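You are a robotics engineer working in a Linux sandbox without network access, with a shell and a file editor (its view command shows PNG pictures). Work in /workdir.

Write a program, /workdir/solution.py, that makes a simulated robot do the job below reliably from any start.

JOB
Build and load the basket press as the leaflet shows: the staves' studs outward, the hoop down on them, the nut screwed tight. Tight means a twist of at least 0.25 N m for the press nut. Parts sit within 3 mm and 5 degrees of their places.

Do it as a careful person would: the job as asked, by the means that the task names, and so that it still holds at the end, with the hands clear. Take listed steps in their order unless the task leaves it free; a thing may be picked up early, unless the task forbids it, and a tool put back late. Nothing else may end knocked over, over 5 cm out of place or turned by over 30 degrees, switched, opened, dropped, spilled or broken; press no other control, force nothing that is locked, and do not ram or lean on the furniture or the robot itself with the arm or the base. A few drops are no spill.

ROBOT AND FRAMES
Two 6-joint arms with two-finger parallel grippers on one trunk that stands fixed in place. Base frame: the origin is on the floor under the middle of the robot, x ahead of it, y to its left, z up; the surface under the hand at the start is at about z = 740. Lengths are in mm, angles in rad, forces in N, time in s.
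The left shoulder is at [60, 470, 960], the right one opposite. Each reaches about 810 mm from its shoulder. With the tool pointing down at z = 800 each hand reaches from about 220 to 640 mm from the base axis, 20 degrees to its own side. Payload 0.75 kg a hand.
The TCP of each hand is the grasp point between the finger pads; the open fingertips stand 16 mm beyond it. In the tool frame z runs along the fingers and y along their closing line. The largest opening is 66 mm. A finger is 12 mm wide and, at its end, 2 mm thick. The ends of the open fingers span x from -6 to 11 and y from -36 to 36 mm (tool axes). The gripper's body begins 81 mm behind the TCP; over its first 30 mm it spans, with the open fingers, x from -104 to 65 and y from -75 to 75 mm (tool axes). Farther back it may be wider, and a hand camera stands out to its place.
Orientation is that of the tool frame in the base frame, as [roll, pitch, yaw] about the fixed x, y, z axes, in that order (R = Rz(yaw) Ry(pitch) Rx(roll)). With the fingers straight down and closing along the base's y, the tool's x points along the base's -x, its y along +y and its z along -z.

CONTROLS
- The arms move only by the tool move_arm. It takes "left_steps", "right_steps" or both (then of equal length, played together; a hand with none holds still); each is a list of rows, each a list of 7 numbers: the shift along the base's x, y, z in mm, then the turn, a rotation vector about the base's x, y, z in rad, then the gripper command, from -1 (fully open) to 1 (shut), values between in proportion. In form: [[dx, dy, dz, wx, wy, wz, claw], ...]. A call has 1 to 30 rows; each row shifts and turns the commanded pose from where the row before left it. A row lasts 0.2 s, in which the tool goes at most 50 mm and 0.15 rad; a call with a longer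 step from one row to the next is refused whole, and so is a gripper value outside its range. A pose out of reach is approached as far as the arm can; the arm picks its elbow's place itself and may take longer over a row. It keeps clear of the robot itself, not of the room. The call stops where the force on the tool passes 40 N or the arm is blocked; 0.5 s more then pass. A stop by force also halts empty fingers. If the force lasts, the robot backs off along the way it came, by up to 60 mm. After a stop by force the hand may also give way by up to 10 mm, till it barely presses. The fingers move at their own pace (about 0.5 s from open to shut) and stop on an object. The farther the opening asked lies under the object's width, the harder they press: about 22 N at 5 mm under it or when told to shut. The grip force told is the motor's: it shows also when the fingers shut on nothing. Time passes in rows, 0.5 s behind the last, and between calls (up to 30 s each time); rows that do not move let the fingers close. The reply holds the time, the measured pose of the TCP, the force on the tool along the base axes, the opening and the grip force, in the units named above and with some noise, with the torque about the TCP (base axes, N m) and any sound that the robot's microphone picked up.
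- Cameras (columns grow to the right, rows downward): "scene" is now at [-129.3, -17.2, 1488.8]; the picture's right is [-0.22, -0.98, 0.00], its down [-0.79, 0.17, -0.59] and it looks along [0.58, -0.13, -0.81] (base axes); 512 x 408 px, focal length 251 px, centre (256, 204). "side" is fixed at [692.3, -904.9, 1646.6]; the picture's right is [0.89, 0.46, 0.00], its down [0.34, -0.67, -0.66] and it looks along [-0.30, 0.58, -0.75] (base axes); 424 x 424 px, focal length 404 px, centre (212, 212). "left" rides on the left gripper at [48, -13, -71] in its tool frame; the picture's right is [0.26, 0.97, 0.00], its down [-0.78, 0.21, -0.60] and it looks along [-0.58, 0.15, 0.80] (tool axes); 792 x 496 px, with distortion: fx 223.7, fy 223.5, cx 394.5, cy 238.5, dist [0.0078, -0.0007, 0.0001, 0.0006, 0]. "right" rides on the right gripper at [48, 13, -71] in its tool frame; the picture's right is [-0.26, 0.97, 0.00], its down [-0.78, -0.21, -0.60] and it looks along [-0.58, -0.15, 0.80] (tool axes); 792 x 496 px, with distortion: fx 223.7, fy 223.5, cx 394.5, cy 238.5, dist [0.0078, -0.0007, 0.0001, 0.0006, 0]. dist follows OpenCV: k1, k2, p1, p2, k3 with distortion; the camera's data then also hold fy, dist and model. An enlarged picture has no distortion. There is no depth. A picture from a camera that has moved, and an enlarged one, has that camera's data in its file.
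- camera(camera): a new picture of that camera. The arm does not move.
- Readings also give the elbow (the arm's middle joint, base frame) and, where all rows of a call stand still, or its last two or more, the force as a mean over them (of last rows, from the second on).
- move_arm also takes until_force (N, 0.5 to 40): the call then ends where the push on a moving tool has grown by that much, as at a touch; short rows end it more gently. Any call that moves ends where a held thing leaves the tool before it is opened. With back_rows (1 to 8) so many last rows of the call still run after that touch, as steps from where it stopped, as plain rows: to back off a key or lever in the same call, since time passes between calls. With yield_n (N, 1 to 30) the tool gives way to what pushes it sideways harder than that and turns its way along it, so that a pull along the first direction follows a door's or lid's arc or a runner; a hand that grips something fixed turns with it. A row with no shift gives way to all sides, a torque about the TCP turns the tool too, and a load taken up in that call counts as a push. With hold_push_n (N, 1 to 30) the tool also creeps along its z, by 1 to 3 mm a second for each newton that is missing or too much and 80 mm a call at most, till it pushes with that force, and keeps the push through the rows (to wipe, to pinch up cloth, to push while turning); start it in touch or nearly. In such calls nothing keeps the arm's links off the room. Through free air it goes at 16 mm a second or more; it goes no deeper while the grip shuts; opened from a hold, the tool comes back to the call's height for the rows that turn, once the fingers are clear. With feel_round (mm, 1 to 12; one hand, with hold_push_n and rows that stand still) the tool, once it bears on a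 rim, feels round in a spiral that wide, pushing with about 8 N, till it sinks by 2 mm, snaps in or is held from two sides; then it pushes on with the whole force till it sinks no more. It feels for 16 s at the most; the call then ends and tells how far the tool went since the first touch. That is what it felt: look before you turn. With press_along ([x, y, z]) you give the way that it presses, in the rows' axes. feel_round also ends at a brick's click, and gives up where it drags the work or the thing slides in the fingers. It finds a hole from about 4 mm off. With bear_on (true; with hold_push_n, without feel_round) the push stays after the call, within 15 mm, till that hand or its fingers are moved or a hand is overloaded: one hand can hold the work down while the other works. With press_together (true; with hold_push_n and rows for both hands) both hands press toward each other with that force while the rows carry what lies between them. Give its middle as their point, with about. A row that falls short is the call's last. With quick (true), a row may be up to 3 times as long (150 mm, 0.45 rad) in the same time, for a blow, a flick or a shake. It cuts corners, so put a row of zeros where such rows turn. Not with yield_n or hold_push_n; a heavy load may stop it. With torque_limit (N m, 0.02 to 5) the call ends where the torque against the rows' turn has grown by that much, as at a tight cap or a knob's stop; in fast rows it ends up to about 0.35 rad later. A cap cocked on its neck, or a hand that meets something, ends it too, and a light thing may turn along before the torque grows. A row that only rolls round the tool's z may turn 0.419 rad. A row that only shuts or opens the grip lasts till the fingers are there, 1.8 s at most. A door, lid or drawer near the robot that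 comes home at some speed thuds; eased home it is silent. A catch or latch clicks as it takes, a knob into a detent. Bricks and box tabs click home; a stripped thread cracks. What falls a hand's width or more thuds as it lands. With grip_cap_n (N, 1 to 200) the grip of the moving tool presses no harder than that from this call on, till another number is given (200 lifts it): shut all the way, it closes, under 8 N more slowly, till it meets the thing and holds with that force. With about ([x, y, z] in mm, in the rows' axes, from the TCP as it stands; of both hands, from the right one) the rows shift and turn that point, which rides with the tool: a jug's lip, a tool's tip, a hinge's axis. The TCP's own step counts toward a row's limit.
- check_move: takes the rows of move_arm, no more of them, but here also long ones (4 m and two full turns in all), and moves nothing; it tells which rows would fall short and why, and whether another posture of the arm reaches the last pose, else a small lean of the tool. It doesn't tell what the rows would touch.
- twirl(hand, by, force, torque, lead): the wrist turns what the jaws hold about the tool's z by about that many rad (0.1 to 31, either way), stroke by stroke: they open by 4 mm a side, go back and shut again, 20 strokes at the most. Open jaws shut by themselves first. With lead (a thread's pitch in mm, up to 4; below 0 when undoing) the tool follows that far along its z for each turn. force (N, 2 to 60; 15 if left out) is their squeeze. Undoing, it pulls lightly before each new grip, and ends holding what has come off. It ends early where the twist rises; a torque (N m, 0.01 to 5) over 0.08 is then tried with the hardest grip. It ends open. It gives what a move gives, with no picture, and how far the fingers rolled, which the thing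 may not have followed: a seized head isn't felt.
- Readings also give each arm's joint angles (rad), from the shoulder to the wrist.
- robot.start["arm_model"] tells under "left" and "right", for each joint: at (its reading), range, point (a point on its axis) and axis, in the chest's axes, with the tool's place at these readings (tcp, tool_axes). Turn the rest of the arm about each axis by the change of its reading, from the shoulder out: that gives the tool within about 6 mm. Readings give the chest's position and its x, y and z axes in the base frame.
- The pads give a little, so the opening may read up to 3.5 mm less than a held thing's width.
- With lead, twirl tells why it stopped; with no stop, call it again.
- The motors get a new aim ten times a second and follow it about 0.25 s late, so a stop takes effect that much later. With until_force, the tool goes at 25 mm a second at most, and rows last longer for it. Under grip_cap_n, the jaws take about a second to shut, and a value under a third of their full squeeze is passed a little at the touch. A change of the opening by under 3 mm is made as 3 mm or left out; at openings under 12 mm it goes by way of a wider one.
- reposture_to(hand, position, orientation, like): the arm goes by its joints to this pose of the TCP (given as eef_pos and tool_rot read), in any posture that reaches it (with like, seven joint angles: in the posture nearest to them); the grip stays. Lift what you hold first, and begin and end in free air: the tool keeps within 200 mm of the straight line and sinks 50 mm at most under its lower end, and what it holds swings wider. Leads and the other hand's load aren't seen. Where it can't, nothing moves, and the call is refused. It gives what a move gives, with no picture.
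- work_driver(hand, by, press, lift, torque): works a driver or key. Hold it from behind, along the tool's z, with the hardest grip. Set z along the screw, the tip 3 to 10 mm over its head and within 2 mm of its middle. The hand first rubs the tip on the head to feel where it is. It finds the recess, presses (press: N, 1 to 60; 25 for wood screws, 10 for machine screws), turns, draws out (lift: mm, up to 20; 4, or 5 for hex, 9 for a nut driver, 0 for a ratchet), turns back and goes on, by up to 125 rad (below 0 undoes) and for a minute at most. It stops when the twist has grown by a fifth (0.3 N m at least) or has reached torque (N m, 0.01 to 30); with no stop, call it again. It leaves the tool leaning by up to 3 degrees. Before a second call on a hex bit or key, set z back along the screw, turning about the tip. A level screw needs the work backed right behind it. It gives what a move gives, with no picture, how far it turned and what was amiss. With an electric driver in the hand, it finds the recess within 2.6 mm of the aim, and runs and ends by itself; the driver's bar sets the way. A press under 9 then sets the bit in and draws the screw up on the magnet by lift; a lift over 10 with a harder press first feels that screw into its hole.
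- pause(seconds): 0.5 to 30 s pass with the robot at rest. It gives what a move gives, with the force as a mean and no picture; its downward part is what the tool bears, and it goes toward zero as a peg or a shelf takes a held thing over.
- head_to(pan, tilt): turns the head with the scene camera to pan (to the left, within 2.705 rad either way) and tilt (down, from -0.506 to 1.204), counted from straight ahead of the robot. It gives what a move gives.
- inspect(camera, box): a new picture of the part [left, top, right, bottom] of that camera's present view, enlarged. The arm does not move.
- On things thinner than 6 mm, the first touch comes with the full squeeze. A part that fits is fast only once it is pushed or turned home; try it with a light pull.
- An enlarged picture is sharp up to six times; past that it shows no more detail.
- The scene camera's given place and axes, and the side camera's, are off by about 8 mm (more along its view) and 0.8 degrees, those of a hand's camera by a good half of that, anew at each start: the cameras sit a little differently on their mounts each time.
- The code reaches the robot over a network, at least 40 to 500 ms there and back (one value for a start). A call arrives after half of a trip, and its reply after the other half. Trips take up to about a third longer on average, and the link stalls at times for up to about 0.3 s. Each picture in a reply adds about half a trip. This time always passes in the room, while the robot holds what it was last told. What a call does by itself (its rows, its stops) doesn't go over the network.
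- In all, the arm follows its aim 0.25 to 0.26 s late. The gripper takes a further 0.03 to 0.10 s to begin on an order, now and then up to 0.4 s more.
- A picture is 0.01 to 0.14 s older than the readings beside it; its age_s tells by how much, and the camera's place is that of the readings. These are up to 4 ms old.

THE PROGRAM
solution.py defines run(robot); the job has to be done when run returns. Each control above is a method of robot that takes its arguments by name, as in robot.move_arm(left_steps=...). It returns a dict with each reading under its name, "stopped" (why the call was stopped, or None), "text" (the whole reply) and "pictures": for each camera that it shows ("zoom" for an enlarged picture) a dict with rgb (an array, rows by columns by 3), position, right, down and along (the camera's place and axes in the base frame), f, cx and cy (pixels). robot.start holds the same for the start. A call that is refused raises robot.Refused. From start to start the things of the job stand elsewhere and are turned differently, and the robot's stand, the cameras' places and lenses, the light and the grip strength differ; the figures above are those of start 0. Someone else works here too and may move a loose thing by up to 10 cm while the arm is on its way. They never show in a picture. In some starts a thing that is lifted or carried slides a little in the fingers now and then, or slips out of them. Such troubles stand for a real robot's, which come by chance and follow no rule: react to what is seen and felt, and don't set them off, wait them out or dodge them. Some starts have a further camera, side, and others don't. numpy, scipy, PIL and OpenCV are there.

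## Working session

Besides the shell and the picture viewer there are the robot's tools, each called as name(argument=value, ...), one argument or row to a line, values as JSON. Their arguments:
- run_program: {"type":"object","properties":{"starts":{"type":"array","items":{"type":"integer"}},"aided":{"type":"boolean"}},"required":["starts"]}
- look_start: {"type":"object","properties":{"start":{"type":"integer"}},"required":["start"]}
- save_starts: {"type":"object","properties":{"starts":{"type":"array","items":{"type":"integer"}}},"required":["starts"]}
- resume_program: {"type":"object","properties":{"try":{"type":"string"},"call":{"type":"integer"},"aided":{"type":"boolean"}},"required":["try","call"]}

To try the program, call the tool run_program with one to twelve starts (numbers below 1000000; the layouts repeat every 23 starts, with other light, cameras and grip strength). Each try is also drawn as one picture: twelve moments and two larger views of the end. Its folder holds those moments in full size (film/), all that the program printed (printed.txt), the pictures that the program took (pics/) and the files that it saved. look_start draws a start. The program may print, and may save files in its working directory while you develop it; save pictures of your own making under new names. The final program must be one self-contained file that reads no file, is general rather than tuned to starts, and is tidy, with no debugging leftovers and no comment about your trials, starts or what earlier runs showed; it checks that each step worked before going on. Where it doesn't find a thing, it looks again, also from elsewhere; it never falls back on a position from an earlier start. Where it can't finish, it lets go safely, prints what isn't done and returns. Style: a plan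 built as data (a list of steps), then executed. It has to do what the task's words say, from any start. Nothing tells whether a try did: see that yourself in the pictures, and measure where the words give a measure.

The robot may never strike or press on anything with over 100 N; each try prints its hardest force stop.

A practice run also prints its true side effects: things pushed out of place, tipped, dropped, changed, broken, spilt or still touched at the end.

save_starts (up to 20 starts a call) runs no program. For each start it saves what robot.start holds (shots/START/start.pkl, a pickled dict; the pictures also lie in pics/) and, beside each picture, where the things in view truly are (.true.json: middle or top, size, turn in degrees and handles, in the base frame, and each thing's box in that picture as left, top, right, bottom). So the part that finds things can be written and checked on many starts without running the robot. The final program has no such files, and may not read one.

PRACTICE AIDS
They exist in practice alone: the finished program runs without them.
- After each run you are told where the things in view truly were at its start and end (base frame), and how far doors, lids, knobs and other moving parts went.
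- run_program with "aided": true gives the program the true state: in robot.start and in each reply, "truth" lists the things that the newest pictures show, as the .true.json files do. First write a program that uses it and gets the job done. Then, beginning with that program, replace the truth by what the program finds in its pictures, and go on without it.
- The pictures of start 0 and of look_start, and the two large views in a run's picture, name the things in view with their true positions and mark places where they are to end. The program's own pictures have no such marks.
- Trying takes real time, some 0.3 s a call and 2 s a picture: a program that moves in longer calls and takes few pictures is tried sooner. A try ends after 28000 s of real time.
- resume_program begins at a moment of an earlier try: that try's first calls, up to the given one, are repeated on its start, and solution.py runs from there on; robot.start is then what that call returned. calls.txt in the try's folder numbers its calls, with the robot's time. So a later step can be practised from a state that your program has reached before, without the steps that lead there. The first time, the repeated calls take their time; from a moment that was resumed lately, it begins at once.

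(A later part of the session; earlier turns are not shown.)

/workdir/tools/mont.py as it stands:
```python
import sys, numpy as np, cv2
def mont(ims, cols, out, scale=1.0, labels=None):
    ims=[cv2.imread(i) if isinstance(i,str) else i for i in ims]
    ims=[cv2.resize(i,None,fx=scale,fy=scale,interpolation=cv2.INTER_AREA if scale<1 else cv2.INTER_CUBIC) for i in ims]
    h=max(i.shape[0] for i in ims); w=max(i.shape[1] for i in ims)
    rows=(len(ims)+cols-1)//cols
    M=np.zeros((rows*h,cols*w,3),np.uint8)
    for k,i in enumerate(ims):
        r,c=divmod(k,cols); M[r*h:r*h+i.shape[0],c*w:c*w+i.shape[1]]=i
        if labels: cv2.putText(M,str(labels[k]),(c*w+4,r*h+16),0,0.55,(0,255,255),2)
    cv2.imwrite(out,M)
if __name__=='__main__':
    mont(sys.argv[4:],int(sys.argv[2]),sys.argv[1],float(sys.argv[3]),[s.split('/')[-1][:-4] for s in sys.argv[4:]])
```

```bash
cd /workdir/runs/011_start0 && cat log.txt && ls *.jpg | tr '\n' ' ' && python3 ../../tools/mont.py ../../v/a.png 3 0.85 o00[1-9]*.jpg
```

```text
route 1 0.04
== 2 [ inf 0.93 0.33 0.08 0.    inf  inf  inf  inf]
route 2 0.1
locate 0.7 194 [ 3.83  0.79  0.49  0.07  0.02 -0.52]
pre [ 2.29  0.38  0.83  0.41  0.25 -0.14]
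True at [-0.33 -0.04 -0.09 -0.12 -0.01 -0.1 ]
closed 8.9 [ 0.09  0.08  0.01  0.1  -0.13 -0.28]
expected [-0.14  0.12  0.02  0.1   0.13 -0.28]
lifted 8.9 [ 0.4  0.5 -2.9]
inhand 0.69 172 [-0.37  0.26 -0.76  0.12  0.35  0.01] [0.1  0.04 0.22 0.05 0.1  0.14]
route 2 0.22
inhand 0.81 171 [-0.76  0.55 -0.78  0.22  0.33  0.42] [0.13 0.06 0.28 0.06 0.12 0.18]
press 0.8 383 [0.14 0.26 0.16 0.04 0.03 0.02] foot [ 0.8   0.19 39.47  0.51 -0.24  0.43]
21 [ 1.32  0.66 20.59  0.53 -0.48  0.3 ] [1.3 0.4 1.1]
21 [ 0.62  0.39 20.23  0.24 -0.11  0.18] [1.6 0.6 0.4]
21 [-0.24 -0.61 20.25  0.01  0.1   0.19] [ 2.   2.9 -1. ]
inhand 0.8 171 [-0.74  0.91 -0.69  0.18  0.32  0.4 ] [0.13 0.06 0.28 0.07 0.12 0.18]
press 0.81 389 [ 0.17  0.27 -0.05 -0.    0.05  0.02] foot [-0.24 -0.27 20.54  0.02  0.08  0.16]
11 None [ 0.1   0.8  11.45  0.03  0.06  0.06] [0.6 1.1 1.6]
4 None [-0.34  0.22  4.24  0.26  0.07 -0.1 ] [0.  0.5 1.3]
-2 None [-0.2  -0.46 -0.13 -0.02 -0.17 -0.08] [-0.2  0.4  8.2]
inhand 0.76 171 [-0.97  0.81 -0.98  0.37  0.51  0.35] [0.13 0.06 0.28 0.07 0.19 0.18]
press 0.77 386 [ 0.12  0.03 -0.14  0.02  0.05 -0.02] foot [-0.38 -0.33 -0.33  0.15  0.02 -0.09]
open [-0.1  -0.33 -0.33  0.15 -0.09 -0.04]
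== 4 [ inf  inf 0.33 0.08 0.   0.08 0.33 0.74 1.32]
route 3 0.18
locate 0.73 193 [-4.25  2.52  0.39  0.16 -0.09  0.03]
pre [-1.17  0.77  1.12 -0.12 -0.65 -0.  ]
True at [-0.19  0.46  1.23 -0.08 -0.02  0.02]
closed 8.9 [-1.64 -0.58  1.11  0.41 -0.33 -0.02]
expected [-2.21  1.3   1.15  0.41  0.33 -0.02]
lifted 8.9 [ 0.8  0.4 -1.9]
inhand 0.75 170 [-0.43 -0.74  0.31 -0.37  0.26  0.23] [0.11 0.04 0.21 0.05 0.1  0.13]
route 2 0.52
inhand 0.77 171 [-1.07  0.07  0.03 -0.12  0.59  0.57] [0.14 0.06 0.28 0.07 0.13 0.18]
press 0.75 379 [ 0.06  0.13  0.03 -0.01 -0.03 -0.02] foot [ 2.34 -4.55 40.86  0.06 -0.07  1.04]
21 [ 0.08  0.63 20.23  0.   -0.38 -1.15] [1.2 1.4 0.7]
inhand 0.76 170 [-0.84  0.15 -0.06 -0.09  0.48  0.41] [0.14 0.06 0.28 0.07 0.14 0.18]
press 0.76 387 [ 0.18  0.04 -0.   -0.02 -0.   -0.04] foot [ 0.18  0.78 20.17  0.04 -0.52 -1.29]
11 None [-3.42  0.56 15.1   0.27  0.58  0.35] [-1.6 -1.  14. ]
inhand 0.72 164 [-0.49  3.37  0.29  1.98  0.02  0.25] [0.13 0.06 0.27 0.07 0.13 0.19]
press 0.78 392 [-0.2   0.15 -0.06 -0.02 -0.02 -0.06] foot [-2.68  3.67 15.53  2.34  0.13  0.21]
open [-0.81  4.98 10.88  2.58 -0.14  0.57]
== 3 [ inf  inf 0.33 0.08 0.   0.08  inf  inf  inf]
route 2 0.17
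locate 0.74 193 [ 2.4   3.8   0.13 -0.01 -0.07  0.54]
pre [-2.45 -0.28  0.41 -0.15 -0.68 -0.31]
True at [-0.74  0.74 -0.47 -0.21 -0.38 -0.34]
closed 8.9 [-0.83  0.56 -0.47 -0.21 -0.38 -0.34]
expected [-1.5  -0.89 -0.44 -0.21  0.38 -0.34]
lifted 8.9 [ 0.3  0.4 -3.1]
inhand 0.77 165 [-1.27 -0.95 -1.61 -0.39  0.73 -0.  ] [0.11 0.04 0.22 0.05 0.1  0.14]
route 3 0.4
inhand 0.68 171 [-1.41  0.14 -1.19 -0.11  0.74  0.46] [0.13 0.06 0.29 0.07 0.12 0.19]
press 0.53 465 [ 0.52  0.25  0.36  0.02 -0.05 -0.17] foot [ 1.16  2.33 42.11  1.27 -0.44  0.53]
21 [ 0.37  1.61 21.02  0.61 -0.24 -0.65] [0.7 0.7 1.3]
21 [-0.37  0.71 19.77  0.33 -0.11  0.09] [ 2.6  1.1 -0.5]
21 [-1.04 -0.01 21.53  0.03  0.09 -0.54] [ 3.1  1.5 -1.2]
21 [-0.74 -0.01 21.03 -0.08  0.04 -0.32] [ 2.2  2.  -0.5]
21 [ 0.31  1.78 22.45  0.34 -0.22  0.09] [ 0.3  0.3 -1. ]
inhand 0.7 171 [-1.51  0.01 -0.87 -0.05  0.73  0.47] [0.13 0.06 0.29 0.07 0.13 0.18]
press 0.46 511 [ 0.45  0.12  0.05 -0.2   0.3  -0.23] foot [ 0.23  1.75 23.1   0.63 -0.57  0.17]
11 None [-0.82 -0.28 10.93 -0.08 -0.23 -0.28] [-0.1  0.2  1.5]
4 None [-0.72 -0.11  4.47 -0.2  -0.12 -0.21] [0.  0.1 2.1]
-2 None [-0.89 -0.16 -0.22 -0.2  -0.13 -0.2 ] [ 0.5 -0.2  7. ]
inhand 0.59 171 [-2.03 -0.04 -0.63 -0.19  1.07 -0.08] [0.14 0.06 0.32 0.07 0.2  0.2 ]
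press 0.38 539 [ 0.19  0.07  0.01 -0.06  0.01 -0.1 ] foot [-1.24 -0.19  0.05 -0.49  0.51 -0.89]
open [-1.24 -0.4   0.07 -0.6   0.51 -0.89]
== 5 [ inf  inf  inf  inf 0.3  0.15  inf  inf  inf]
route 3 0.32
locate 0.71 132 [-4.65  1.17  0.3  -0.06 -0.04  0.2 ]
pre [ 2.26 -0.22 -0.13 -0.25  0.32 -0.  ]
True at [-0.82 -0.85  0.94  0.01 -0.12  1.05]
closed 8.9 [-1.13 -1.38  0.39  0.15 -0.47  1.17]
expected [-1.83  2.    0.74  0.44  0.47  1.09]
lifted 8.9 [ 0.2  0.2 -3. ]
inhand 0.71 113 [-0.61  1.09  0.77  0.61  0.1   0.89] [0.05 0.03 0.14 0.06 0.05 0.12]
route 2 0.22
inhand 0.79 112 [-0.94  0.94  0.78  0.63  0.15  0.88] [0.08 0.05 0.24 0.09 0.07 0.18]
press 0.76 395 [-0.19  0.03 -0.02 -0.07 -0.    0.07] foot [ 2.35 -2.68 41.48 -0.16 -0.12 -1.02]
21 [ 0.24 -0.91 21.06  0.15  0.03 -0.14] [1.1 0.1 0.7]
21 [ 1.39 -0.9  20.87 -0.11 -0.22  0.03] [-3.2 -1.2 -0.6]
21 [ 0.18  1.02 20.79  0.06 -0.22  0.05] [-2.9 -1.7 -1.3]
21 [-0.57 -0.49 21.63 -0.21  0.12  0.11] [ 2.8  2.3 -0.9]
21 [ 1.2   1.96 21.42  0.37 -0.25 -0.42] [ 1.5  0.5 -0.8]
inhand 0.78 115 [-0.93  0.95  1.2   0.39  0.24  0.77] [0.08 0.05 0.22 0.09 0.07 0.19]
press 0.75 393 [-0.05  0.37 -0.2  -0.1   0.03 -0.  ] foot [ 1.06  1.64 22.02  0.16 -0.19 -0.46]
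11 None [ 0.07  0.11 12.07  0.17  0.03 -0.04] [ 0.6 -0.3  1.2]
4 None [0.07 0.27 6.3  0.23 0.08 0.18] [0.9 1.2 1.9]
-2 None [0.02 0.19 0.7  0.23 0.08 0.31] [-0.5 -0.8  5.4]
inhand 0.79 112 [-1.09  0.2   0.63  0.11  0.15  0.45] [0.08 0.05 0.22 0.09 0.07 0.19]
press 0.71 424 [-0.26  0.07  0.11 -0.05  0.05 -0.  ] foot [ 0.06 -0.27 -0.17 -0.1  -0.04 -0.01]
open [-0.34 -0.35 -0.15 -0.1   0.07  0.04]
o001_leaf.jpg o002_leaf.jpg o003_loc.jpg o004_held.jpg o005_side.jpg o006_both.jpg o007_both.jpg o008_both.jpg o009_end.jpg o010_loc.jpg o011_held.jpg o012_side.jpg o013_both.jpg o014_both.jpg o015_both.jpg o016_end.jpg o017_loc.jpg o018_held.jpg o019_side.jpg o020_both.jpg o021_both.jpg o022_both.jpg o023_end.jpg o024_loc.jpg o025_held.jpg o026_side.jpg o027_both.jpg o028_both.jpg o029_both.jpg o030_end.jpg 
```

View /workdir/v/a.png

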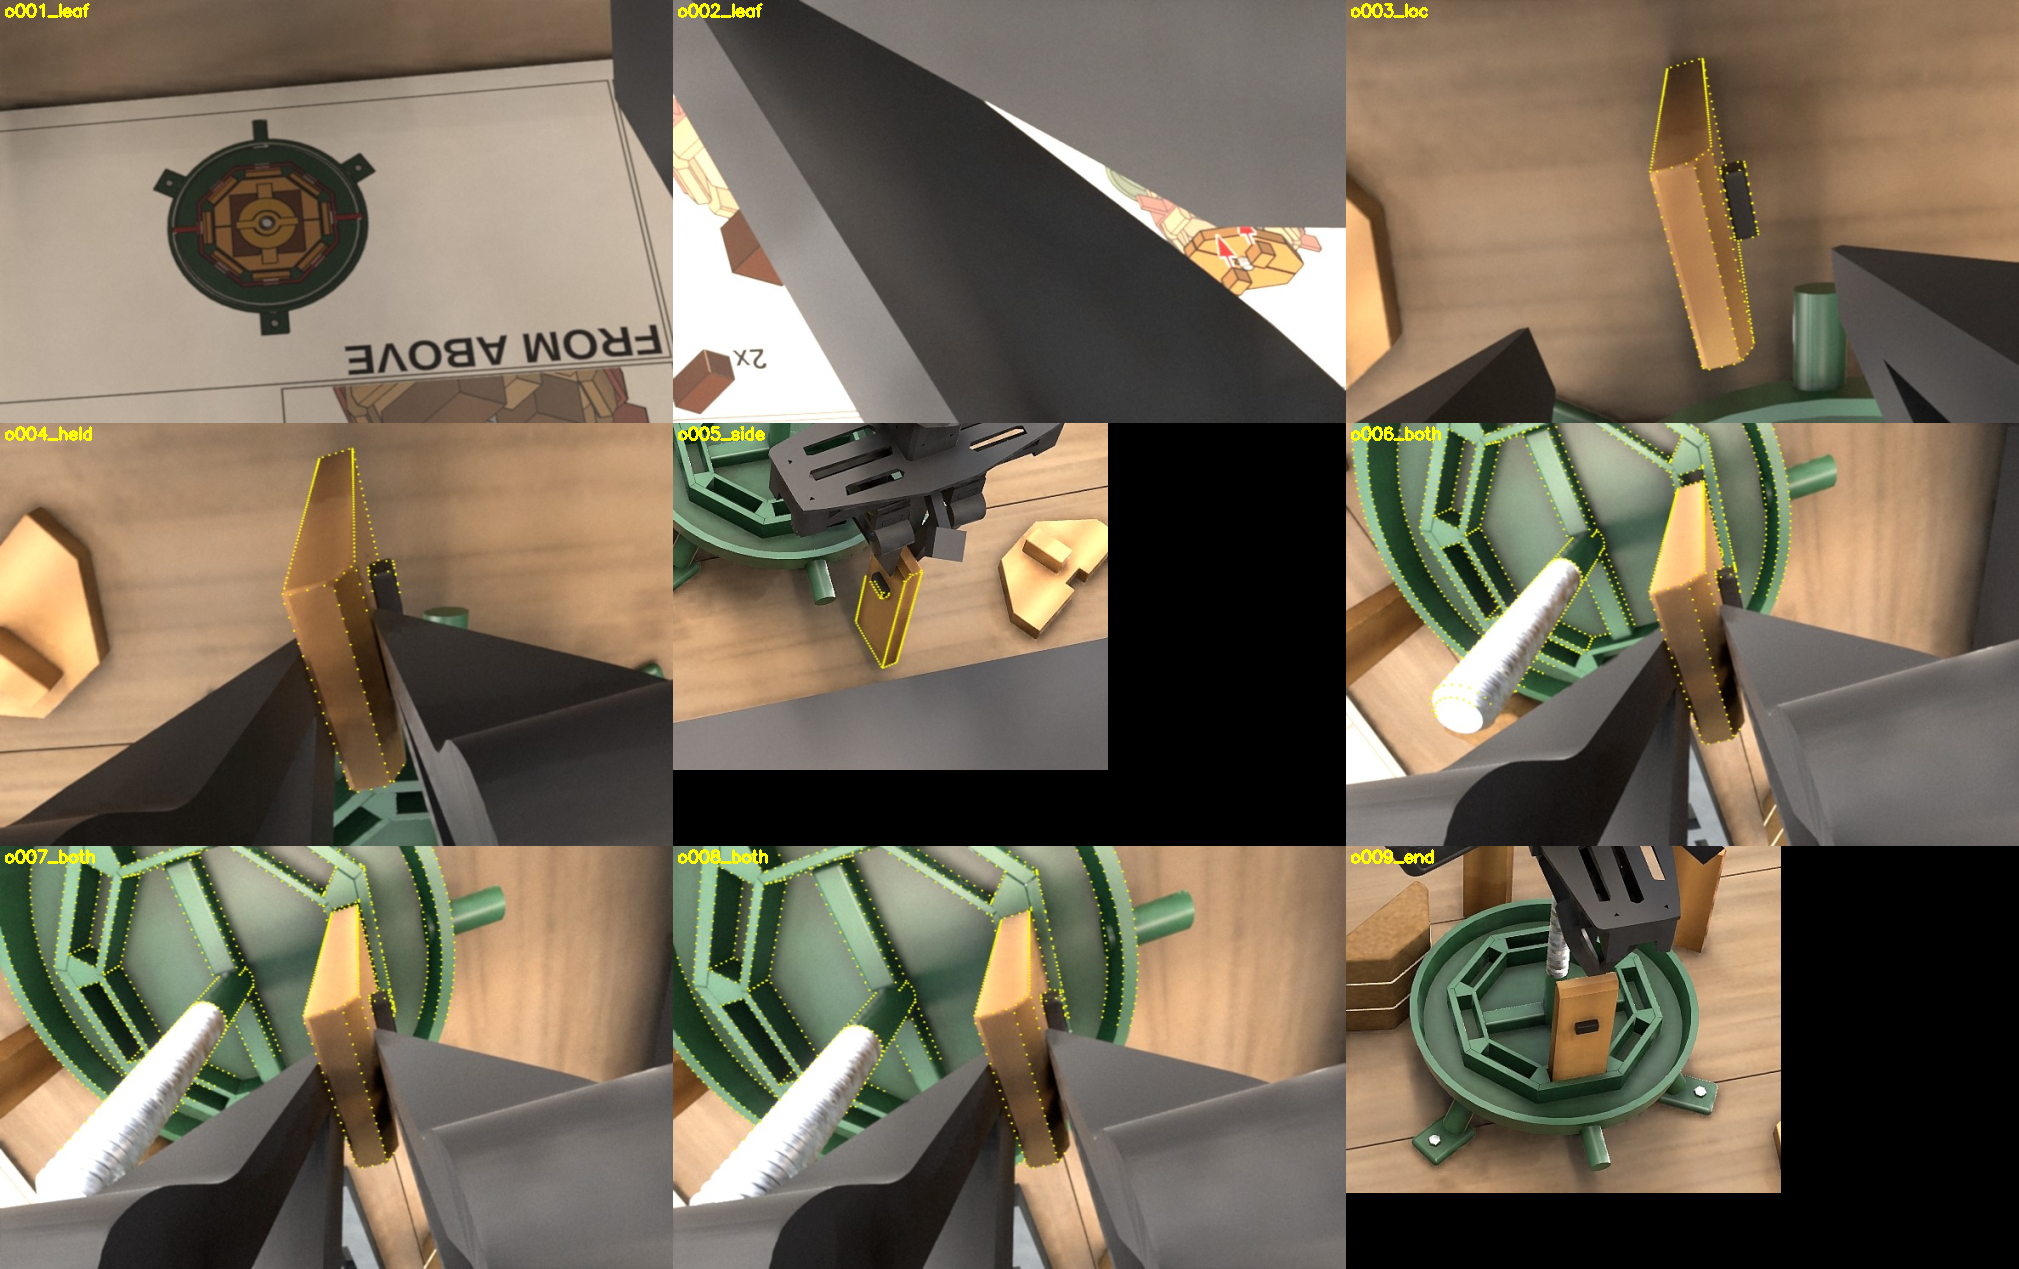

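```bash
cd /workdir && ls src dev tools runs && wc -l src/* dev/* && cat src/1_geo.py src/2_parts.py
```

```text
dev:
__pycache__
b1.pkl
b2.pkl
bundle.py
cams0.pkl
draw.py
f0.py
f1.py
f2.py
f3.py
f4.py
f5.py
g0.py
g1.py
g2.py
g3.py
g4.py
g5.py
g6.py
geo.py
harness.py
kin.py
par.py
rig0.py

runs:
003_start0
004_start0
005_start8
006_start0
007_start0
008_start0
009_start0
010_start0
010_start21
010_start5
010_start8
011_start0

src:
1_geo.py
2_parts.py
3_views.py
5_arms.py
6_rig.py
7_plan.py

tools:
__pycache__
build.sh
mont.py
reach0.py
truth.py
    159 src/1_geo.py
     95 src/2_parts.py
    180 src/3_views.py
    201 src/5_arms.py
    102 src/6_rig.py
    102 src/7_plan.py
      0 dev/__pycache__
     56 dev/b1.pkl
    120 dev/b2.pkl
     45 dev/bundle.py
     25 dev/cams0.pkl
     14 dev/draw.py
     11 dev/f0.py
     31 dev/f1.py
     11 dev/f2.py
     18 dev/f3.py
     15 dev/f4.py
     11 dev/f5.py
     19 dev/g0.py
     21 dev/g1.py
     17 dev/g2.py
     16 dev/g3.py
     22 dev/g4.py
     28 dev/g5.py
      8 dev/g6.py
    303 dev/geo.py
     49 dev/harness.py
     25 dev/kin.py
     43 dev/par.py
     74 dev/rig0.py
   1821 totalwc: dev/__pycache__: Is a directory
```

```bash
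cd /workdir && cat src/3_views.py
```

```text
# ---------------------------------------------------------------- pictures, and models fitted to their edges

Fit = namedtuple("Fit", "motion share count covariance")


class View:
    """A picture with its pinhole camera; colours are kept as log brightness and two log tints."""

    def __init__(self, rgb, f, centre, camera, screens=()):
        self.rgb, self.f, self.centre, self.camera = rgb, f, np.array(centre, float), camera
        self.screens = list(screens)
        r, g, b = np.log(rgb.astype(np.float32) + 14).transpose(2, 0, 1)
        self.colour = np.dstack([(r + g + b) / 3, r - b, 2 * g - r - b])
        self.size = np.array(rgb.shape[1::-1])

    def reduced(self, times):
        rgb = cv2.resize(self.rgb, None, fx=1 / times, fy=1 / times, interpolation=cv2.INTER_AREA)
        return View(rgb, self.f / times, (self.centre + 0.5) / times - 0.5, self.camera, self.screens)

    def pixels(self, points):
        """The pixels of points that are given in the camera's frame."""
        return self.f * points[..., :2] / np.maximum(points[..., 2:], 1) + self.centre

    def project(self, points):
        return self.pixels(carry(inv(self.camera), points))

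    def shows(self, pixels, margin=3):
        return ((pixels > margin) & (pixels < self.size - 1 - margin)).all(-1)

    def rays(self, pixels):
        flat = (np.asarray(pixels) - self.centre) / self.f
        return np.concatenate([flat, np.ones_like(flat[..., :1])], -1) @ self.camera[:3, :3].T

    def ground(self, pixels, height):
        """Where the pixels' rays meet a level plane."""
        rays, eye = self.rays(pixels), self.camera[:3, 3]
        return eye + rays * (height - eye[2]) / np.minimum(rays[..., 2:], -1e-3)

    def clear(self, points, screens=()):
        """Which of the points (base frame) no screen hides; a screen is (bulk, pose, margin)."""
        seen = np.ones(len(points), bool)
        for bulk, where, grow in [*self.screens, *screens]:
            local = inv(where)
            seen[seen] = ~bulk.hides(carry(local, self.camera[:3, 3]), carry(local, points[seen]), grow)
        return seen


def sample(image, pixels):
    pixels = np.asarray(pixels, np.float32)
    return cv2.remap(image, pixels[..., 0], pixels[..., 1], cv2.INTER_LINEAR, borderMode=cv2.BORDER_REPLICATE)


def sight(view, shape, where, screens=(), most=300):
    """Edge points of a shape that a view shows: base frame, pixels, and normals in the picture."""
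    index = shape.edges(carry(inv(where), view.camera[:3, 3]))
    local = inv(view.camera) @ where
    points = carry(local, shape.points[index])
    index = index[view.shows(view.pixels(points)) & (points[:, 2] > 10)]
    index = index[view.clear(carry(where, shape.points[index]), screens)]
    points = carry(local, shape.points[index])
    pixels = view.pixels(points)
    along = view.pixels(points + 0.1 * shape.along[index] @ local[:3, :3].T) - pixels
    weight = np.minimum(1, length(along) * points[:, 2] / (0.06 * view.f))
    keep = np.random.default_rng(0).random(len(index)) < weight * most / max(weight.sum(), 1)
    return carry(where, shape.points[index[keep]]), pixels[keep], unit(along[keep])[:, ::-1] * (1, -1)


def crossings(view, pixels, normals, span):
    """The edges that cross each normal: their offsets (px) and strengths (0 to 1), strongest first."""
    steps = np.arange(-span - 4, span + 5)[None, :, None]
    along = normals[:, None, ::-1] * (1, -1)
    lines = pixels[:, None] + steps * normals[:, None]
    left, middle, right = (sum(sample(view.colour, lines + (side + k) * along) for k in (-1, 0, 1)) / 3
                           for side in (-3, 0, 3))
    kernel = np.array([[-0.1, -0.45, -0.75, 0, 0.75, 0.45, 0.1]], np.float32) / 1.3
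    across = length(cv2.filter2D((left + middle + right) / 3, -1, kernel))
    askew = length(cv2.blur(left - right, (3, 1)))
    a, b, c = across[:, 3:-5], across[:, 4:-4], across[:, 5:-3]
    clean = np.maximum(b - 0.6 * askew[:, 4:-4], 0)
    strength = np.where((b > a) & (b >= c), clean ** 2 / (clean ** 2 + 0.09 ** 2), 0)
    offset = np.arange(-span, span + 1) + np.clip(0.5 * (c - a) / np.maximum(2 * b - a - c, 1e-6), -0.5, 0.5)
    best = np.argsort(-strength, axis=1)[:, :2 + span // 3]
    return np.take_along_axis(offset, best, 1), np.take_along_axis(strength, best, 1)


def levers(view, frame, points, normals):
    """How far points (base frame) move along their picture normals for a small twist of the frame."""
    p = carry(inv(view.camera), points)
    pull = np.c_[normals, -(normals * p[:, :2]).sum(1) / p[:, 2]] * view.f / p[:, 2:]
    pull = pull @ view.camera[:3, :3].T @ frame[:3, :3]
    return np.c_[pull, np.cross(carry(inv(frame), points), pull)]


def consensus(lever, offset, strength, mean, starts, width):
    """The change of unknowns (each of spread 1 about its mean) that lays most points on edges."""
    rng = np.random.default_rng(1)
    values, axes = np.linalg.eigh(lever.T @ lever / len(lever))
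    size = np.minimum(1.0, 1.2 * width / np.sqrt(np.maximum(values, 1e-9)))
    z = (rng.normal(size=(starts, len(mean))) * size * rng.uniform(0.3, 1, (starts, 1))) @ axes.T
    z[0] = 0
    trust = min(1.0, 80 / len(lever))
    for sigma in np.geomspace(width, 1.0, 7):
        miss = offset - (z @ lever.T)[..., None]
        weight = strength * np.exp(-0.5 * (miss / sigma) ** 2)
        weight *= trust / sigma ** 2 / (0.25 + weight.sum(2, keepdims=True))
        normal = (lever.T * weight.sum(2)[:, None]) @ lever + np.eye(len(mean))
        z = np.linalg.solve(normal, ((weight * offset).sum(2) @ lever + mean)[..., None])[..., 0]
    miss = offset - (z @ lever.T)[..., None]
    hits = (strength * np.exp(-0.5 * (miss / 1.3) ** 2)).max(2)
    best = np.argmax(hits.sum(1) * trust - 0.25 * ((z - mean) ** 2).sum(1))
    return z[best], hits[best].mean(), np.linalg.inv(normal[best])


def outlines(view, bodies, screens=()):
    """What sight gives, for several bodies (shape, pose) that may hide each other."""
    parts = [sight(view, shape, where, [(s, w, 0.0) for j, (s, w) in enumerate(bodies) if j != k] + list(screens),
                   400 if shape is SHAPES["press"] else 250) for k, (shape, where) in enumerate(bodies)]
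    return [np.concatenate(column) for column in zip(*parts)]


def align(views, bodies, frame, spread, screens=(), spans=(10, 4), starts=60, start=np.eye(4)):
    """Move bodies as one, about a frame and within a spread, till their edges lie on those of the views."""
    spread = np.array(spread, float)
    total = untwist(inv(frame) @ start @ frame)
    for span in spans:
        motion = frame @ twist(total) @ inv(frame)
        found = []
        for view in views:
            points, pixels, normals = outlines(view, [(s, motion @ w) for s, w in bodies], screens)
            if len(points) >= 12:
                found.append((levers(view, motion @ frame, points, normals), *crossings(view, pixels, normals, span)))
        if not found:
            return Fit(motion, 0.0, 0, np.diag(spread ** 2))
        lever, offset, strength = (np.concatenate(column) for column in zip(*found))
        step, share, covariance = consensus(lever * spread, offset, strength, -total / spread, starts, span / 3)
        total = untwist(twist(total) @ twist(step * spread))
        starts = max(6, starts // 4)
    return Fit(frame @ twist(total) @ inv(frame), share, len(lever), covariance * np.outer(spread, spread))


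def edge_maps(view, blur):
    """For eight directions, how clearly an edge crosses each pixel."""
    smooth = cv2.GaussianBlur(view.colour, (0, 0), 0.8)
    gx, gy = (cv2.Sobel(smooth, -1, *d, scale=0.25) for d in ((1, 0), (0, 1)))
    xx, xy, yy = (cv2.GaussianBlur((a * b).sum(2), (0, 0), 0.8) for a, b in ((gx, gx), (gx, gy), (gy, gy)))
    power = np.hypot(xx - yy, 2 * xy) + 1e-9
    level = power / (power + 0.08 ** 2)
    maps = []
    for a in np.arange(8) * PI / 4:
        agree = ((xx - yy) * np.float32(np.cos(a)) + 2 * xy * np.float32(np.sin(a))) / power
        crest = level * np.maximum(agree, 0) ** 2
        maps.append(cv2.GaussianBlur(crest - 0.7 * cv2.blur(crest, (15, 15)), (0, 0), blur))
    return np.array(maps)


def direction(normals):
    return np.round(np.arctan2(normals[..., 1], normals[..., 0]) * 8 / PI).astype(int) % 8


def hunt(view, bodies, frame, spread, screens=(), tries=4):
    """Like align, for bodies that may lie far from where they are expected in the picture."""
    ray = carry(inv(view.camera), frame[:3, 3])
    small = view.reduced(max(1, round(view.f / ray[2] / 1.3)))
    _, pixels, normals = outlines(small, bodies, screens)
    if len(pixels) < 12:
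        return Fit(np.eye(4), 0.0, 0, np.diag(np.square(spread)))
    reach = int(min(120, 3 * max(spread[:3]) * small.f / ray[2] + 4))
    maps = np.pad(edge_maps(small, 1.2), ((0, 0), (reach, reach), (reach, reach)))
    score = sum(maps[k, v:v + 2 * reach + 1, u:u + 2 * reach + 1]
                for (u, v), k in zip(pixels.round().astype(int), direction(normals)))
    peaks = np.argwhere(score >= cv2.dilate(score, np.ones((7, 7))))
    fits = []
    for v, u in peaks[np.argsort(-score[tuple(peaks.T)])[:tries]] - reach:
        moved = unit(ray + np.array([u, v, 0]) * ray[2] / small.f) * length(ray)
        fits.append(align([small], bodies, frame, spread, screens, (8, 4), 60,
                          shift(*view.camera[:3, :3] @ (moved - ray))))
    best = max(fits, key=lambda fit: fit.share * min(1, fit.count / len(pixels)))
    return align([view], bodies, frame, spread, screens, (8, 4), 30, best.motion)
```

```bash
cd /workdir && cat src/5_arms.py src/6_rig.py
```

```text
# ---------------------------------------------------------------- the robot's cameras and arms

WIDEST = 66.0
JOINT_LOW = np.array([-2.0, -1.6, 0.42, -2.2, 0.2, -3.0])
JOINT_HIGH = np.array([2.0, 1.15, 2.9, 2.2, 2.12, 3.0])
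DECK = Bulk([cuboid(-240, 177, -608, 608, 770, 835)])
FINGER = Bulk([[(x, y, z) for x0, x1, y0, y1, z in ((-0.5, 10, 0, 2.2, 16), (-17, 21, 5.8, 26.5, -38))
                for x in (x0, x1) for y in (y0, y1)], cuboid(-23, 25, 6, 26.5, -82, -38)])
PALM = Bulk([cuboid(-36, 32, -75, 75, -112, -81), cuboid(-112, -55, -23, 23, -140, -92),
             cuboid(-60, 30, -28, 28, -228, -112)])
FOREARM = Bulk([cuboid(-32, 32, -48, 48, 140, 325), cuboid(-25, 25, -32, 32, -25, 140)])
UPPER_ARM = Bulk([cuboid(-22, 22, -40, 40, 0, 240), cuboid(-25, 85, -52, 52, 240, 330)])
SKIN = np.array([(x, y, z) for z in (16, 10, 3, -5, -13, -21, -29, -38, -48, -58, -70)
                 for x in np.linspace(np.interp(-z, (-16, 58), (-0.5, -23)), np.interp(-z, (-16, 50), (10, 24)), 5)
                 for y in (np.interp(-z, (-16, 58), (0, 7)), np.interp(-z, (-16, 38), (2.2, 26.5)))])
HAND_BALLS = np.array([(x, y, -97, 17) for x in (-20, 16) for y in range(-60, 61, 15)]
                      + [(-82, 0, -116, 31), (-48, 0, -122, 18), (40, 0, -95, 14)]
                      + [(0, 0, z, 33) for z in (-130, -155, -180, -205)])
ARM_BALLS = np.array([(0, 0, z, 50 if z > 140 else 35) for z in range(20, 301, 28)])


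def camera_pose(picture):
    u, _, vt = np.linalg.svd(np.array([picture[key] for key in ("right", "down", "along")]).T)
    return pose(u @ vt, picture["position"])


class Camera:
    """A camera whose told place is off by errors that are estimated from pictures."""

    spread = np.array([8, 8, 12, 0.014, 0.014, 0.014])

    def __init__(self, name, start):
        self.name, picture = name, start["pictures"][name]
        self.told = camera_pose(picture)
        self.size = np.array(picture["rgb"].shape[1::-1])
        self.f, self.centre = picture["f"], np.array([picture["cx"], picture["cy"]])
        self.error = np.zeros(len(self.spread))

    def place(self, told, error):
        return told @ twist(error)

    def box(self, points, margin):
        """The part of the picture that shows the points with a margin in mm."""
        local = carry(inv(self.place(self.told, self.error)), points)
        depth = np.maximum(local[:, 2:], 20)
        low, high = (self.f * (local[:, :2] + side * margin) / depth + self.centre for side in (-1, 1))
        return np.clip(low.min(0), 0, self.size), np.clip(high.max(0), 0, self.size)


class Arm(Camera):
    """An arm with its hand camera. Its errors: base twist, joint offsets, sag, and the camera's mount."""

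    spread = np.array([5, 5, 4, 0.003, 0.003, 0.003] + [0.03] * 6 + [0.006] * 3 + [3, 3, 3, 0.007, 0.007, 0.007])

    def __init__(self, name, start):
        super().__init__(name, start)
        self.side = 1 if name == "left" else -1
        self.shoulder = shift(60, 470 * self.side, 960)
        self.mount = np.eye(4)
        self.read(start)
        self.mount = inv(self.told) @ camera_pose(start["pictures"][name])
        self.read(start)
        self.lags = np.array([(3, 15, 12, 2, 1, 2), (-3, -9, 7, -2, -8, -2)]) / 1000
        self.aim, self.opening, self.load = self.q - self.lags.mean(0), WIDEST, None
        self.home = shift(260, 400 if name == "left" else -520, 1120) @ DOWN

    def read(self, reply):
        tool = pose(Rotation.from_euler("xyz", reply[self.name + "_tool_rot"]).as_matrix(),
                    reply[self.name + "_eef_pos"])
        self.q, self.told = self.unfold(tool), tool @ self.mount
        self.width, self.force = reply[self.name + "_gripper_width"], np.array(reply[self.name + "_ft_force"])

    def chain(self, q):
        """The frames of upper arm, forearm and tool for joint angles, without errors."""
        q = np.moveaxis(q, -1, 0)
        upper = self.shoulder @ turn("z", q[0]) @ turn("y", q[1])
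        fore = upper @ shift(59.55, 0, 300) @ turn("y", q[2]) @ turn("z", q[3])
        return upper, fore, fore @ shift(z=300) @ turn("y", q[4]) @ turn("z", q[5]) @ shift(z=199.8)

    def unfold(self, tool):
        """The joint angles for tool poses, without errors; the elbow is straight if they are too far."""
        wrist = tool[..., :3, 3] - 199.8 * tool[..., :3, 2] - self.shoulder[:3, 3]
        upper, crank = np.hypot(59.55, 300), np.arctan2(59.55, 300)
        bend = np.arccos(np.clip((length(wrist) ** 2 - upper ** 2 - 300 ** 2) / (600 * upper), -1, 1))
        q1 = np.arctan2(wrist[..., 1], wrist[..., 0])
        q2 = (np.arctan2(length(wrist[..., :2]), wrist[..., 2]) - crank
              - np.arctan2(300 * np.sin(bend), upper + 300 * np.cos(bend)))
        rest = inv(turn("z", q1) @ turn("y", q2 + bend + crank)) @ tool
        return np.stack([q1, q2, bend + crank, np.arctan2(rest[..., 1, 2], rest[..., 0, 2]),
                         np.arccos(np.clip(rest[..., 2, 2], -1, 1)),
                         np.arctan2(rest[..., 2, 1], -rest[..., 2, 0])], -1)

    @staticmethod
    def offsets(q, error):
        """How far the joints truly stand from their readings."""
        fore = np.sin(q[..., 1] + q[..., 2])
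        sag = np.zeros(q.shape)
        sag[..., 1] = error[12] * (np.sin(q[..., 1] + 0.2) + 0.6 * fore)
        sag[..., 2] = error[13] * fore
        sag[..., 4] = error[14] * np.sin(q[..., 1] + q[..., 2] + q[..., 4])
        return error[6:12] + sag

    def links(self, q, error=None):
        error = self.error if error is None else error
        base = self.shoulder @ twist(error[:6]) @ inv(self.shoulder)
        return [base @ frame for frame in self.chain(q + self.offsets(q, error))]

    def tool(self, q=None):
        """Where the tool truly is at these readings, or now."""
        return self.links(self.q if q is None else q)[2]

    def solve(self, tool):
        """The readings at which the tool truly has these poses."""
        q = self.unfold(self.shoulder @ inv(self.shoulder @ twist(self.error[:6])) @ tool)
        return q - self.offsets(q - self.error[6:12], self.error)

    def lens(self):
        """The hand camera's true pose in the tool frame."""
        return twist(self.error[15:]) @ self.mount

    def place(self, told, error):
        return self.links(self.unfold(told @ inv(self.mount)), error)[2] @ twist(error[15:]) @ self.mount

    def screens(self, margin):
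        """The parts of this arm, as things that hide what lies behind them."""
        upper, fore, tool = self.links(self.q)
        fingers = [(FINGER, tool @ np.diag([1.0, side, 1, 1]) @ shift(y=self.width / 2), margin) for side in (1, -1)]
        return fingers + [(PALM, tool, margin), (FOREARM, fore, margin + 5), (UPPER_ARM, upper, margin + 5)]

    def balls(self, q, opening):
        """Balls that stand for the hand and forearm: their middles for each row of readings, and radii."""
        _, fore, tool = self.links(q)
        fingers = SKIN + (0, 1, 0) * np.reshape(opening, (-1, 1, 1)) / 2
        hand = np.vstack([HAND_BALLS, (*carry(self.lens(), (0, 0, -8)), 15)])
        middles = [carry(tool, fingers), carry(tool, fingers * (1, -1, 1)), carry(tool, hand[:, :3]),
                   carry(fore, ARM_BALLS[:, :3])]
        return np.concatenate(middles, 1), np.r_[np.zeros(2 * len(SKIN)), hand[:, 3], ARM_BALLS[:, 3]]

    def aim_for(self, q):
        """The aim that should bring the readings to q, given each joint's lag when falling and rising."""
        way = q - self.q
        lag = np.where(way > 0, self.lags[1], self.lags[0])
        share = np.clip(np.abs(way) / 0.003, 0, 1)
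        return q - share * lag - (1 - share) * (self.q - self.aim)

    def learn(self, way):
        """Note the lags after a move through free air; way is how far each joint went last."""
        for lags, moved in zip(self.lags, (way < -0.005, way > 0.005)):
            lags[moved] += 0.6 * (self.q - self.aim - lags)[moved]


def within_reach(q):
    """How far (rad) the joints are from their limits; negative if they are past them."""
    return np.minimum(q - JOINT_LOW, JOINT_HIGH - q).min(-1)


Sighting = namedtuple("Sighting", "camera told mark seen weights")


class Calibration:
    """Estimates the cameras' and arms' errors, and where the fixed things are, from sightings of those."""

    def __init__(self, cameras):
        self.cameras, self.marks, self.sightings = cameras, {}, []

    def add(self, camera, told, view, mark, fit):
        seen = inv(view.camera) @ fit.motion @ self.marks[mark]
        lever = np.array([untwist(inv(seen) @ twist(step) @ seen) for step in np.diag([0.4] * 3 + [0.0015] * 3)])
        covariance = 2 * fit.covariance + lever.T @ lever + np.diag([0.1] * 3 + [0.002] * 3) ** 2
        self.sightings.append(Sighting(camera, told, mark, seen, np.linalg.inv(np.linalg.cholesky(covariance))))

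    def adjust(self):
        spread = np.concatenate([camera.spread for camera in self.cameras] + [(200, 200, 1)] * len(self.marks))
        cuts = np.cumsum([len(camera.spread) for camera in self.cameras])
        groups = [[np.array(column) for column in zip(*[(s.told, list(self.marks).index(s.mark), inv(s.seen), s.weights)
                                                        for s in self.sightings if s.camera is camera])]
                  for camera in self.cameras]

        def unpack(x):
            *errors, moves = np.split(x * spread, cuts)
            dx, dy, spin = moves.reshape(-1, 3).T
            return errors, np.array(list(self.marks.values())) @ shift(dx, dy) @ turn("z", spin)

        def misses(x):
            errors, marks = unpack(x)
            found = [x]
            for camera, error, group in zip(self.cameras, errors, groups):
                if group:
                    told, mark, unseen, weights = group
                    found.append((weights @ untwist(unseen @ inv(camera.place(told, error)) @ marks[mark])[..., None]))
            return np.concatenate(found, axis=None)

        first = np.concatenate([camera.error for camera in self.cameras] + [np.zeros(3 * len(self.marks))]) / spread
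        best = least_squares(misses, first, loss="soft_l1", f_scale=1.5, ftol=1e-4, max_nfev=25)
        errors, marks = unpack(best.x)
        for camera, error in zip(self.cameras, errors):
            camera.error = error
        self.marks = dict(zip(self.marks, marks))
        self.residual = best.fun[len(spread):].reshape(-1, 6)


class Trouble(Exception):
    """A step did not go as planned."""


class Rig:
    """The robot: its moves, in calibrated terms, and its pictures."""

    def __init__(self, robot):
        self.robot = robot
        self.scene = Camera("scene", robot.start)
        self.right, self.left = self.arms = [Arm(name, robot.start) for name in ("right", "left")]
        self.calibration = Calibration([self.scene, *self.arms])

    def play(self, arm, aims, opening=None, **options):
        """Send a list of joint aims as rows; tells why the arm was stopped, if it was."""
        arm.opening = arm.opening if opening is None else min(opening, WIDEST)
        tools = arm.chain(np.array([arm.aim, *aims]))[2]
        rows = np.c_[np.diff(tools[:, :3, 3], axis=0), untwist(tools[1:] @ inv(tools[:-1]))[:, 3:],
                     np.full(len(aims), 1 - 2 * arm.opening / WIDEST)]
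        for first in range(0, len(rows), 30):
            reply = self.robot.move_arm(**{arm.name + "_steps": rows[first:first + 30].tolist()}, **options)
            arm.read(reply)
            if reply["stopped"]:
                arm.aim = arm.q - arm.lags.mean(0)
                return reply["stopped"]
        arm.aim = aims[-1]
        return None

    def sweep(self, arm, stops, opening=None):
        """Go by the joints through a list of readings, easing into each."""
        aims, before = [arm.aim], arm.q
        for q in stops:
            goal = q - np.where(q > before, arm.lags[1], arm.lags[0])
            tools = arm.chain(np.linspace(aims[-1], goal, 9))[2]
            steps = untwist(inv(tools[:-1]) @ tools[1:])
            count = int(12 * max(length(steps[:, :3]).max() / 42, length(steps[:, 3:]).max() / 0.135)) + 2
            ease = np.arange(1, count + 1)[:, None] / count
            aims += list(aims[-1] + (goal - aims[-1]) * ease ** 2 * (3 - 2 * ease))
            way, before = q - before, q
        stopped = self.play(arm, aims[1:] + aims[-1:], opening)
        if stopped:
            raise Trouble(f"the {arm.name} arm was stopped on its way: {stopped}")
        arm.aim = np.clip(arm.aim, arm.q - 0.03, arm.q + 0.03)
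        arm.learn(way)

    def glide(self, arm, tool, step=8.0, free=True, opening=None, **options):
        """Move the tool in a straight line; free tells that it is to touch nothing."""
        start, before = arm.tool(), arm.q
        whole = untwist(inv(start) @ tool)
        count = int(max(length(whole[:3]) / step, length(whole[3:]) / (0.012 * step))) + 1
        path = arm.solve(start @ twist(whole * np.arange(1, count + 1)[:, None] / count))
        aims = path + arm.aim_for(path[-1]) - path[-1]
        stopped = self.play(arm, [*aims, aims[-1]], opening, **options)
        if free and not stopped:
            arm.learn(path[-1] - before)
        return stopped

    def settle(self, arm, tool, point, sideways, upright=2.0, tries=5):
        """Bring a point of the tool to within some mm of where it is in that pose; tells if it got there."""
        for left in range(tries, -1, -1):
            miss = carry(arm.tool(), point) - carry(tool, point)
            if length(miss[:2]) < sideways and abs(miss[2]) < upright:
                return True
            if left:
                self.glide(arm, tool)
        return False

    def grip(self, arm, opening, rows=1):
        """Move only the fingers, over so many rows."""
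        for part in np.linspace(arm.opening, opening, rows + 1)[1:]:
            self.play(arm, [arm.aim], part)

    def shoot(self, camera, low, high):
        """An enlarged picture of a box in a camera's view."""
        zoom = np.clip((camera.size / np.maximum(high - low, 1)).min(), 1, 6)
        half = camera.size / zoom / 2
        middle = np.clip((low + high) / 2, half, camera.size - half)
        box = np.r_[middle - half, middle + half].round().astype(int).tolist()
        picture = self.robot.inspect(camera=camera.name, box=box)["pictures"]["zoom"]
        camera.told = camera_pose(picture)
        screens = [(DECK, SAME, 3)]
        for arm in self.arms:
            screens += arm.screens(1.5)[:2] if arm is camera else arm.screens(6)
        return View(picture["rgb"], picture["f"], (picture["cx"] - 0.5, picture["cy"] - 0.5),
                    camera.place(camera.told, camera.error), screens)

    def look(self, camera, points, margin=12):
        return self.shoot(camera, *camera.box(points, margin))

    def panorama(self):
        """The whole bench as the head camera sees it, joined from enlarged tiles."""
        low, high = self.scene.box(cuboid(170, 800, -850, 520, BENCH, BENCH + 110), 0)
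        tile = self.scene.size / 4
        counts = np.ceil((high - low) / tile).astype(int)
        low = np.clip((low + high - counts * tile) / 2, 0, self.scene.size - counts * tile).round()
        rows = [[self.shoot(self.scene, low + tile * (i, j), low + tile * (i + 1, j + 1)) for i in range(counts[0])]
                for j in range(counts[1])]
        first = rows[0][0]
        return View(np.vstack([np.hstack([view.rgb for view in row]) for row in rows]),
                    first.f, first.centre, first.camera, first.screens)
```

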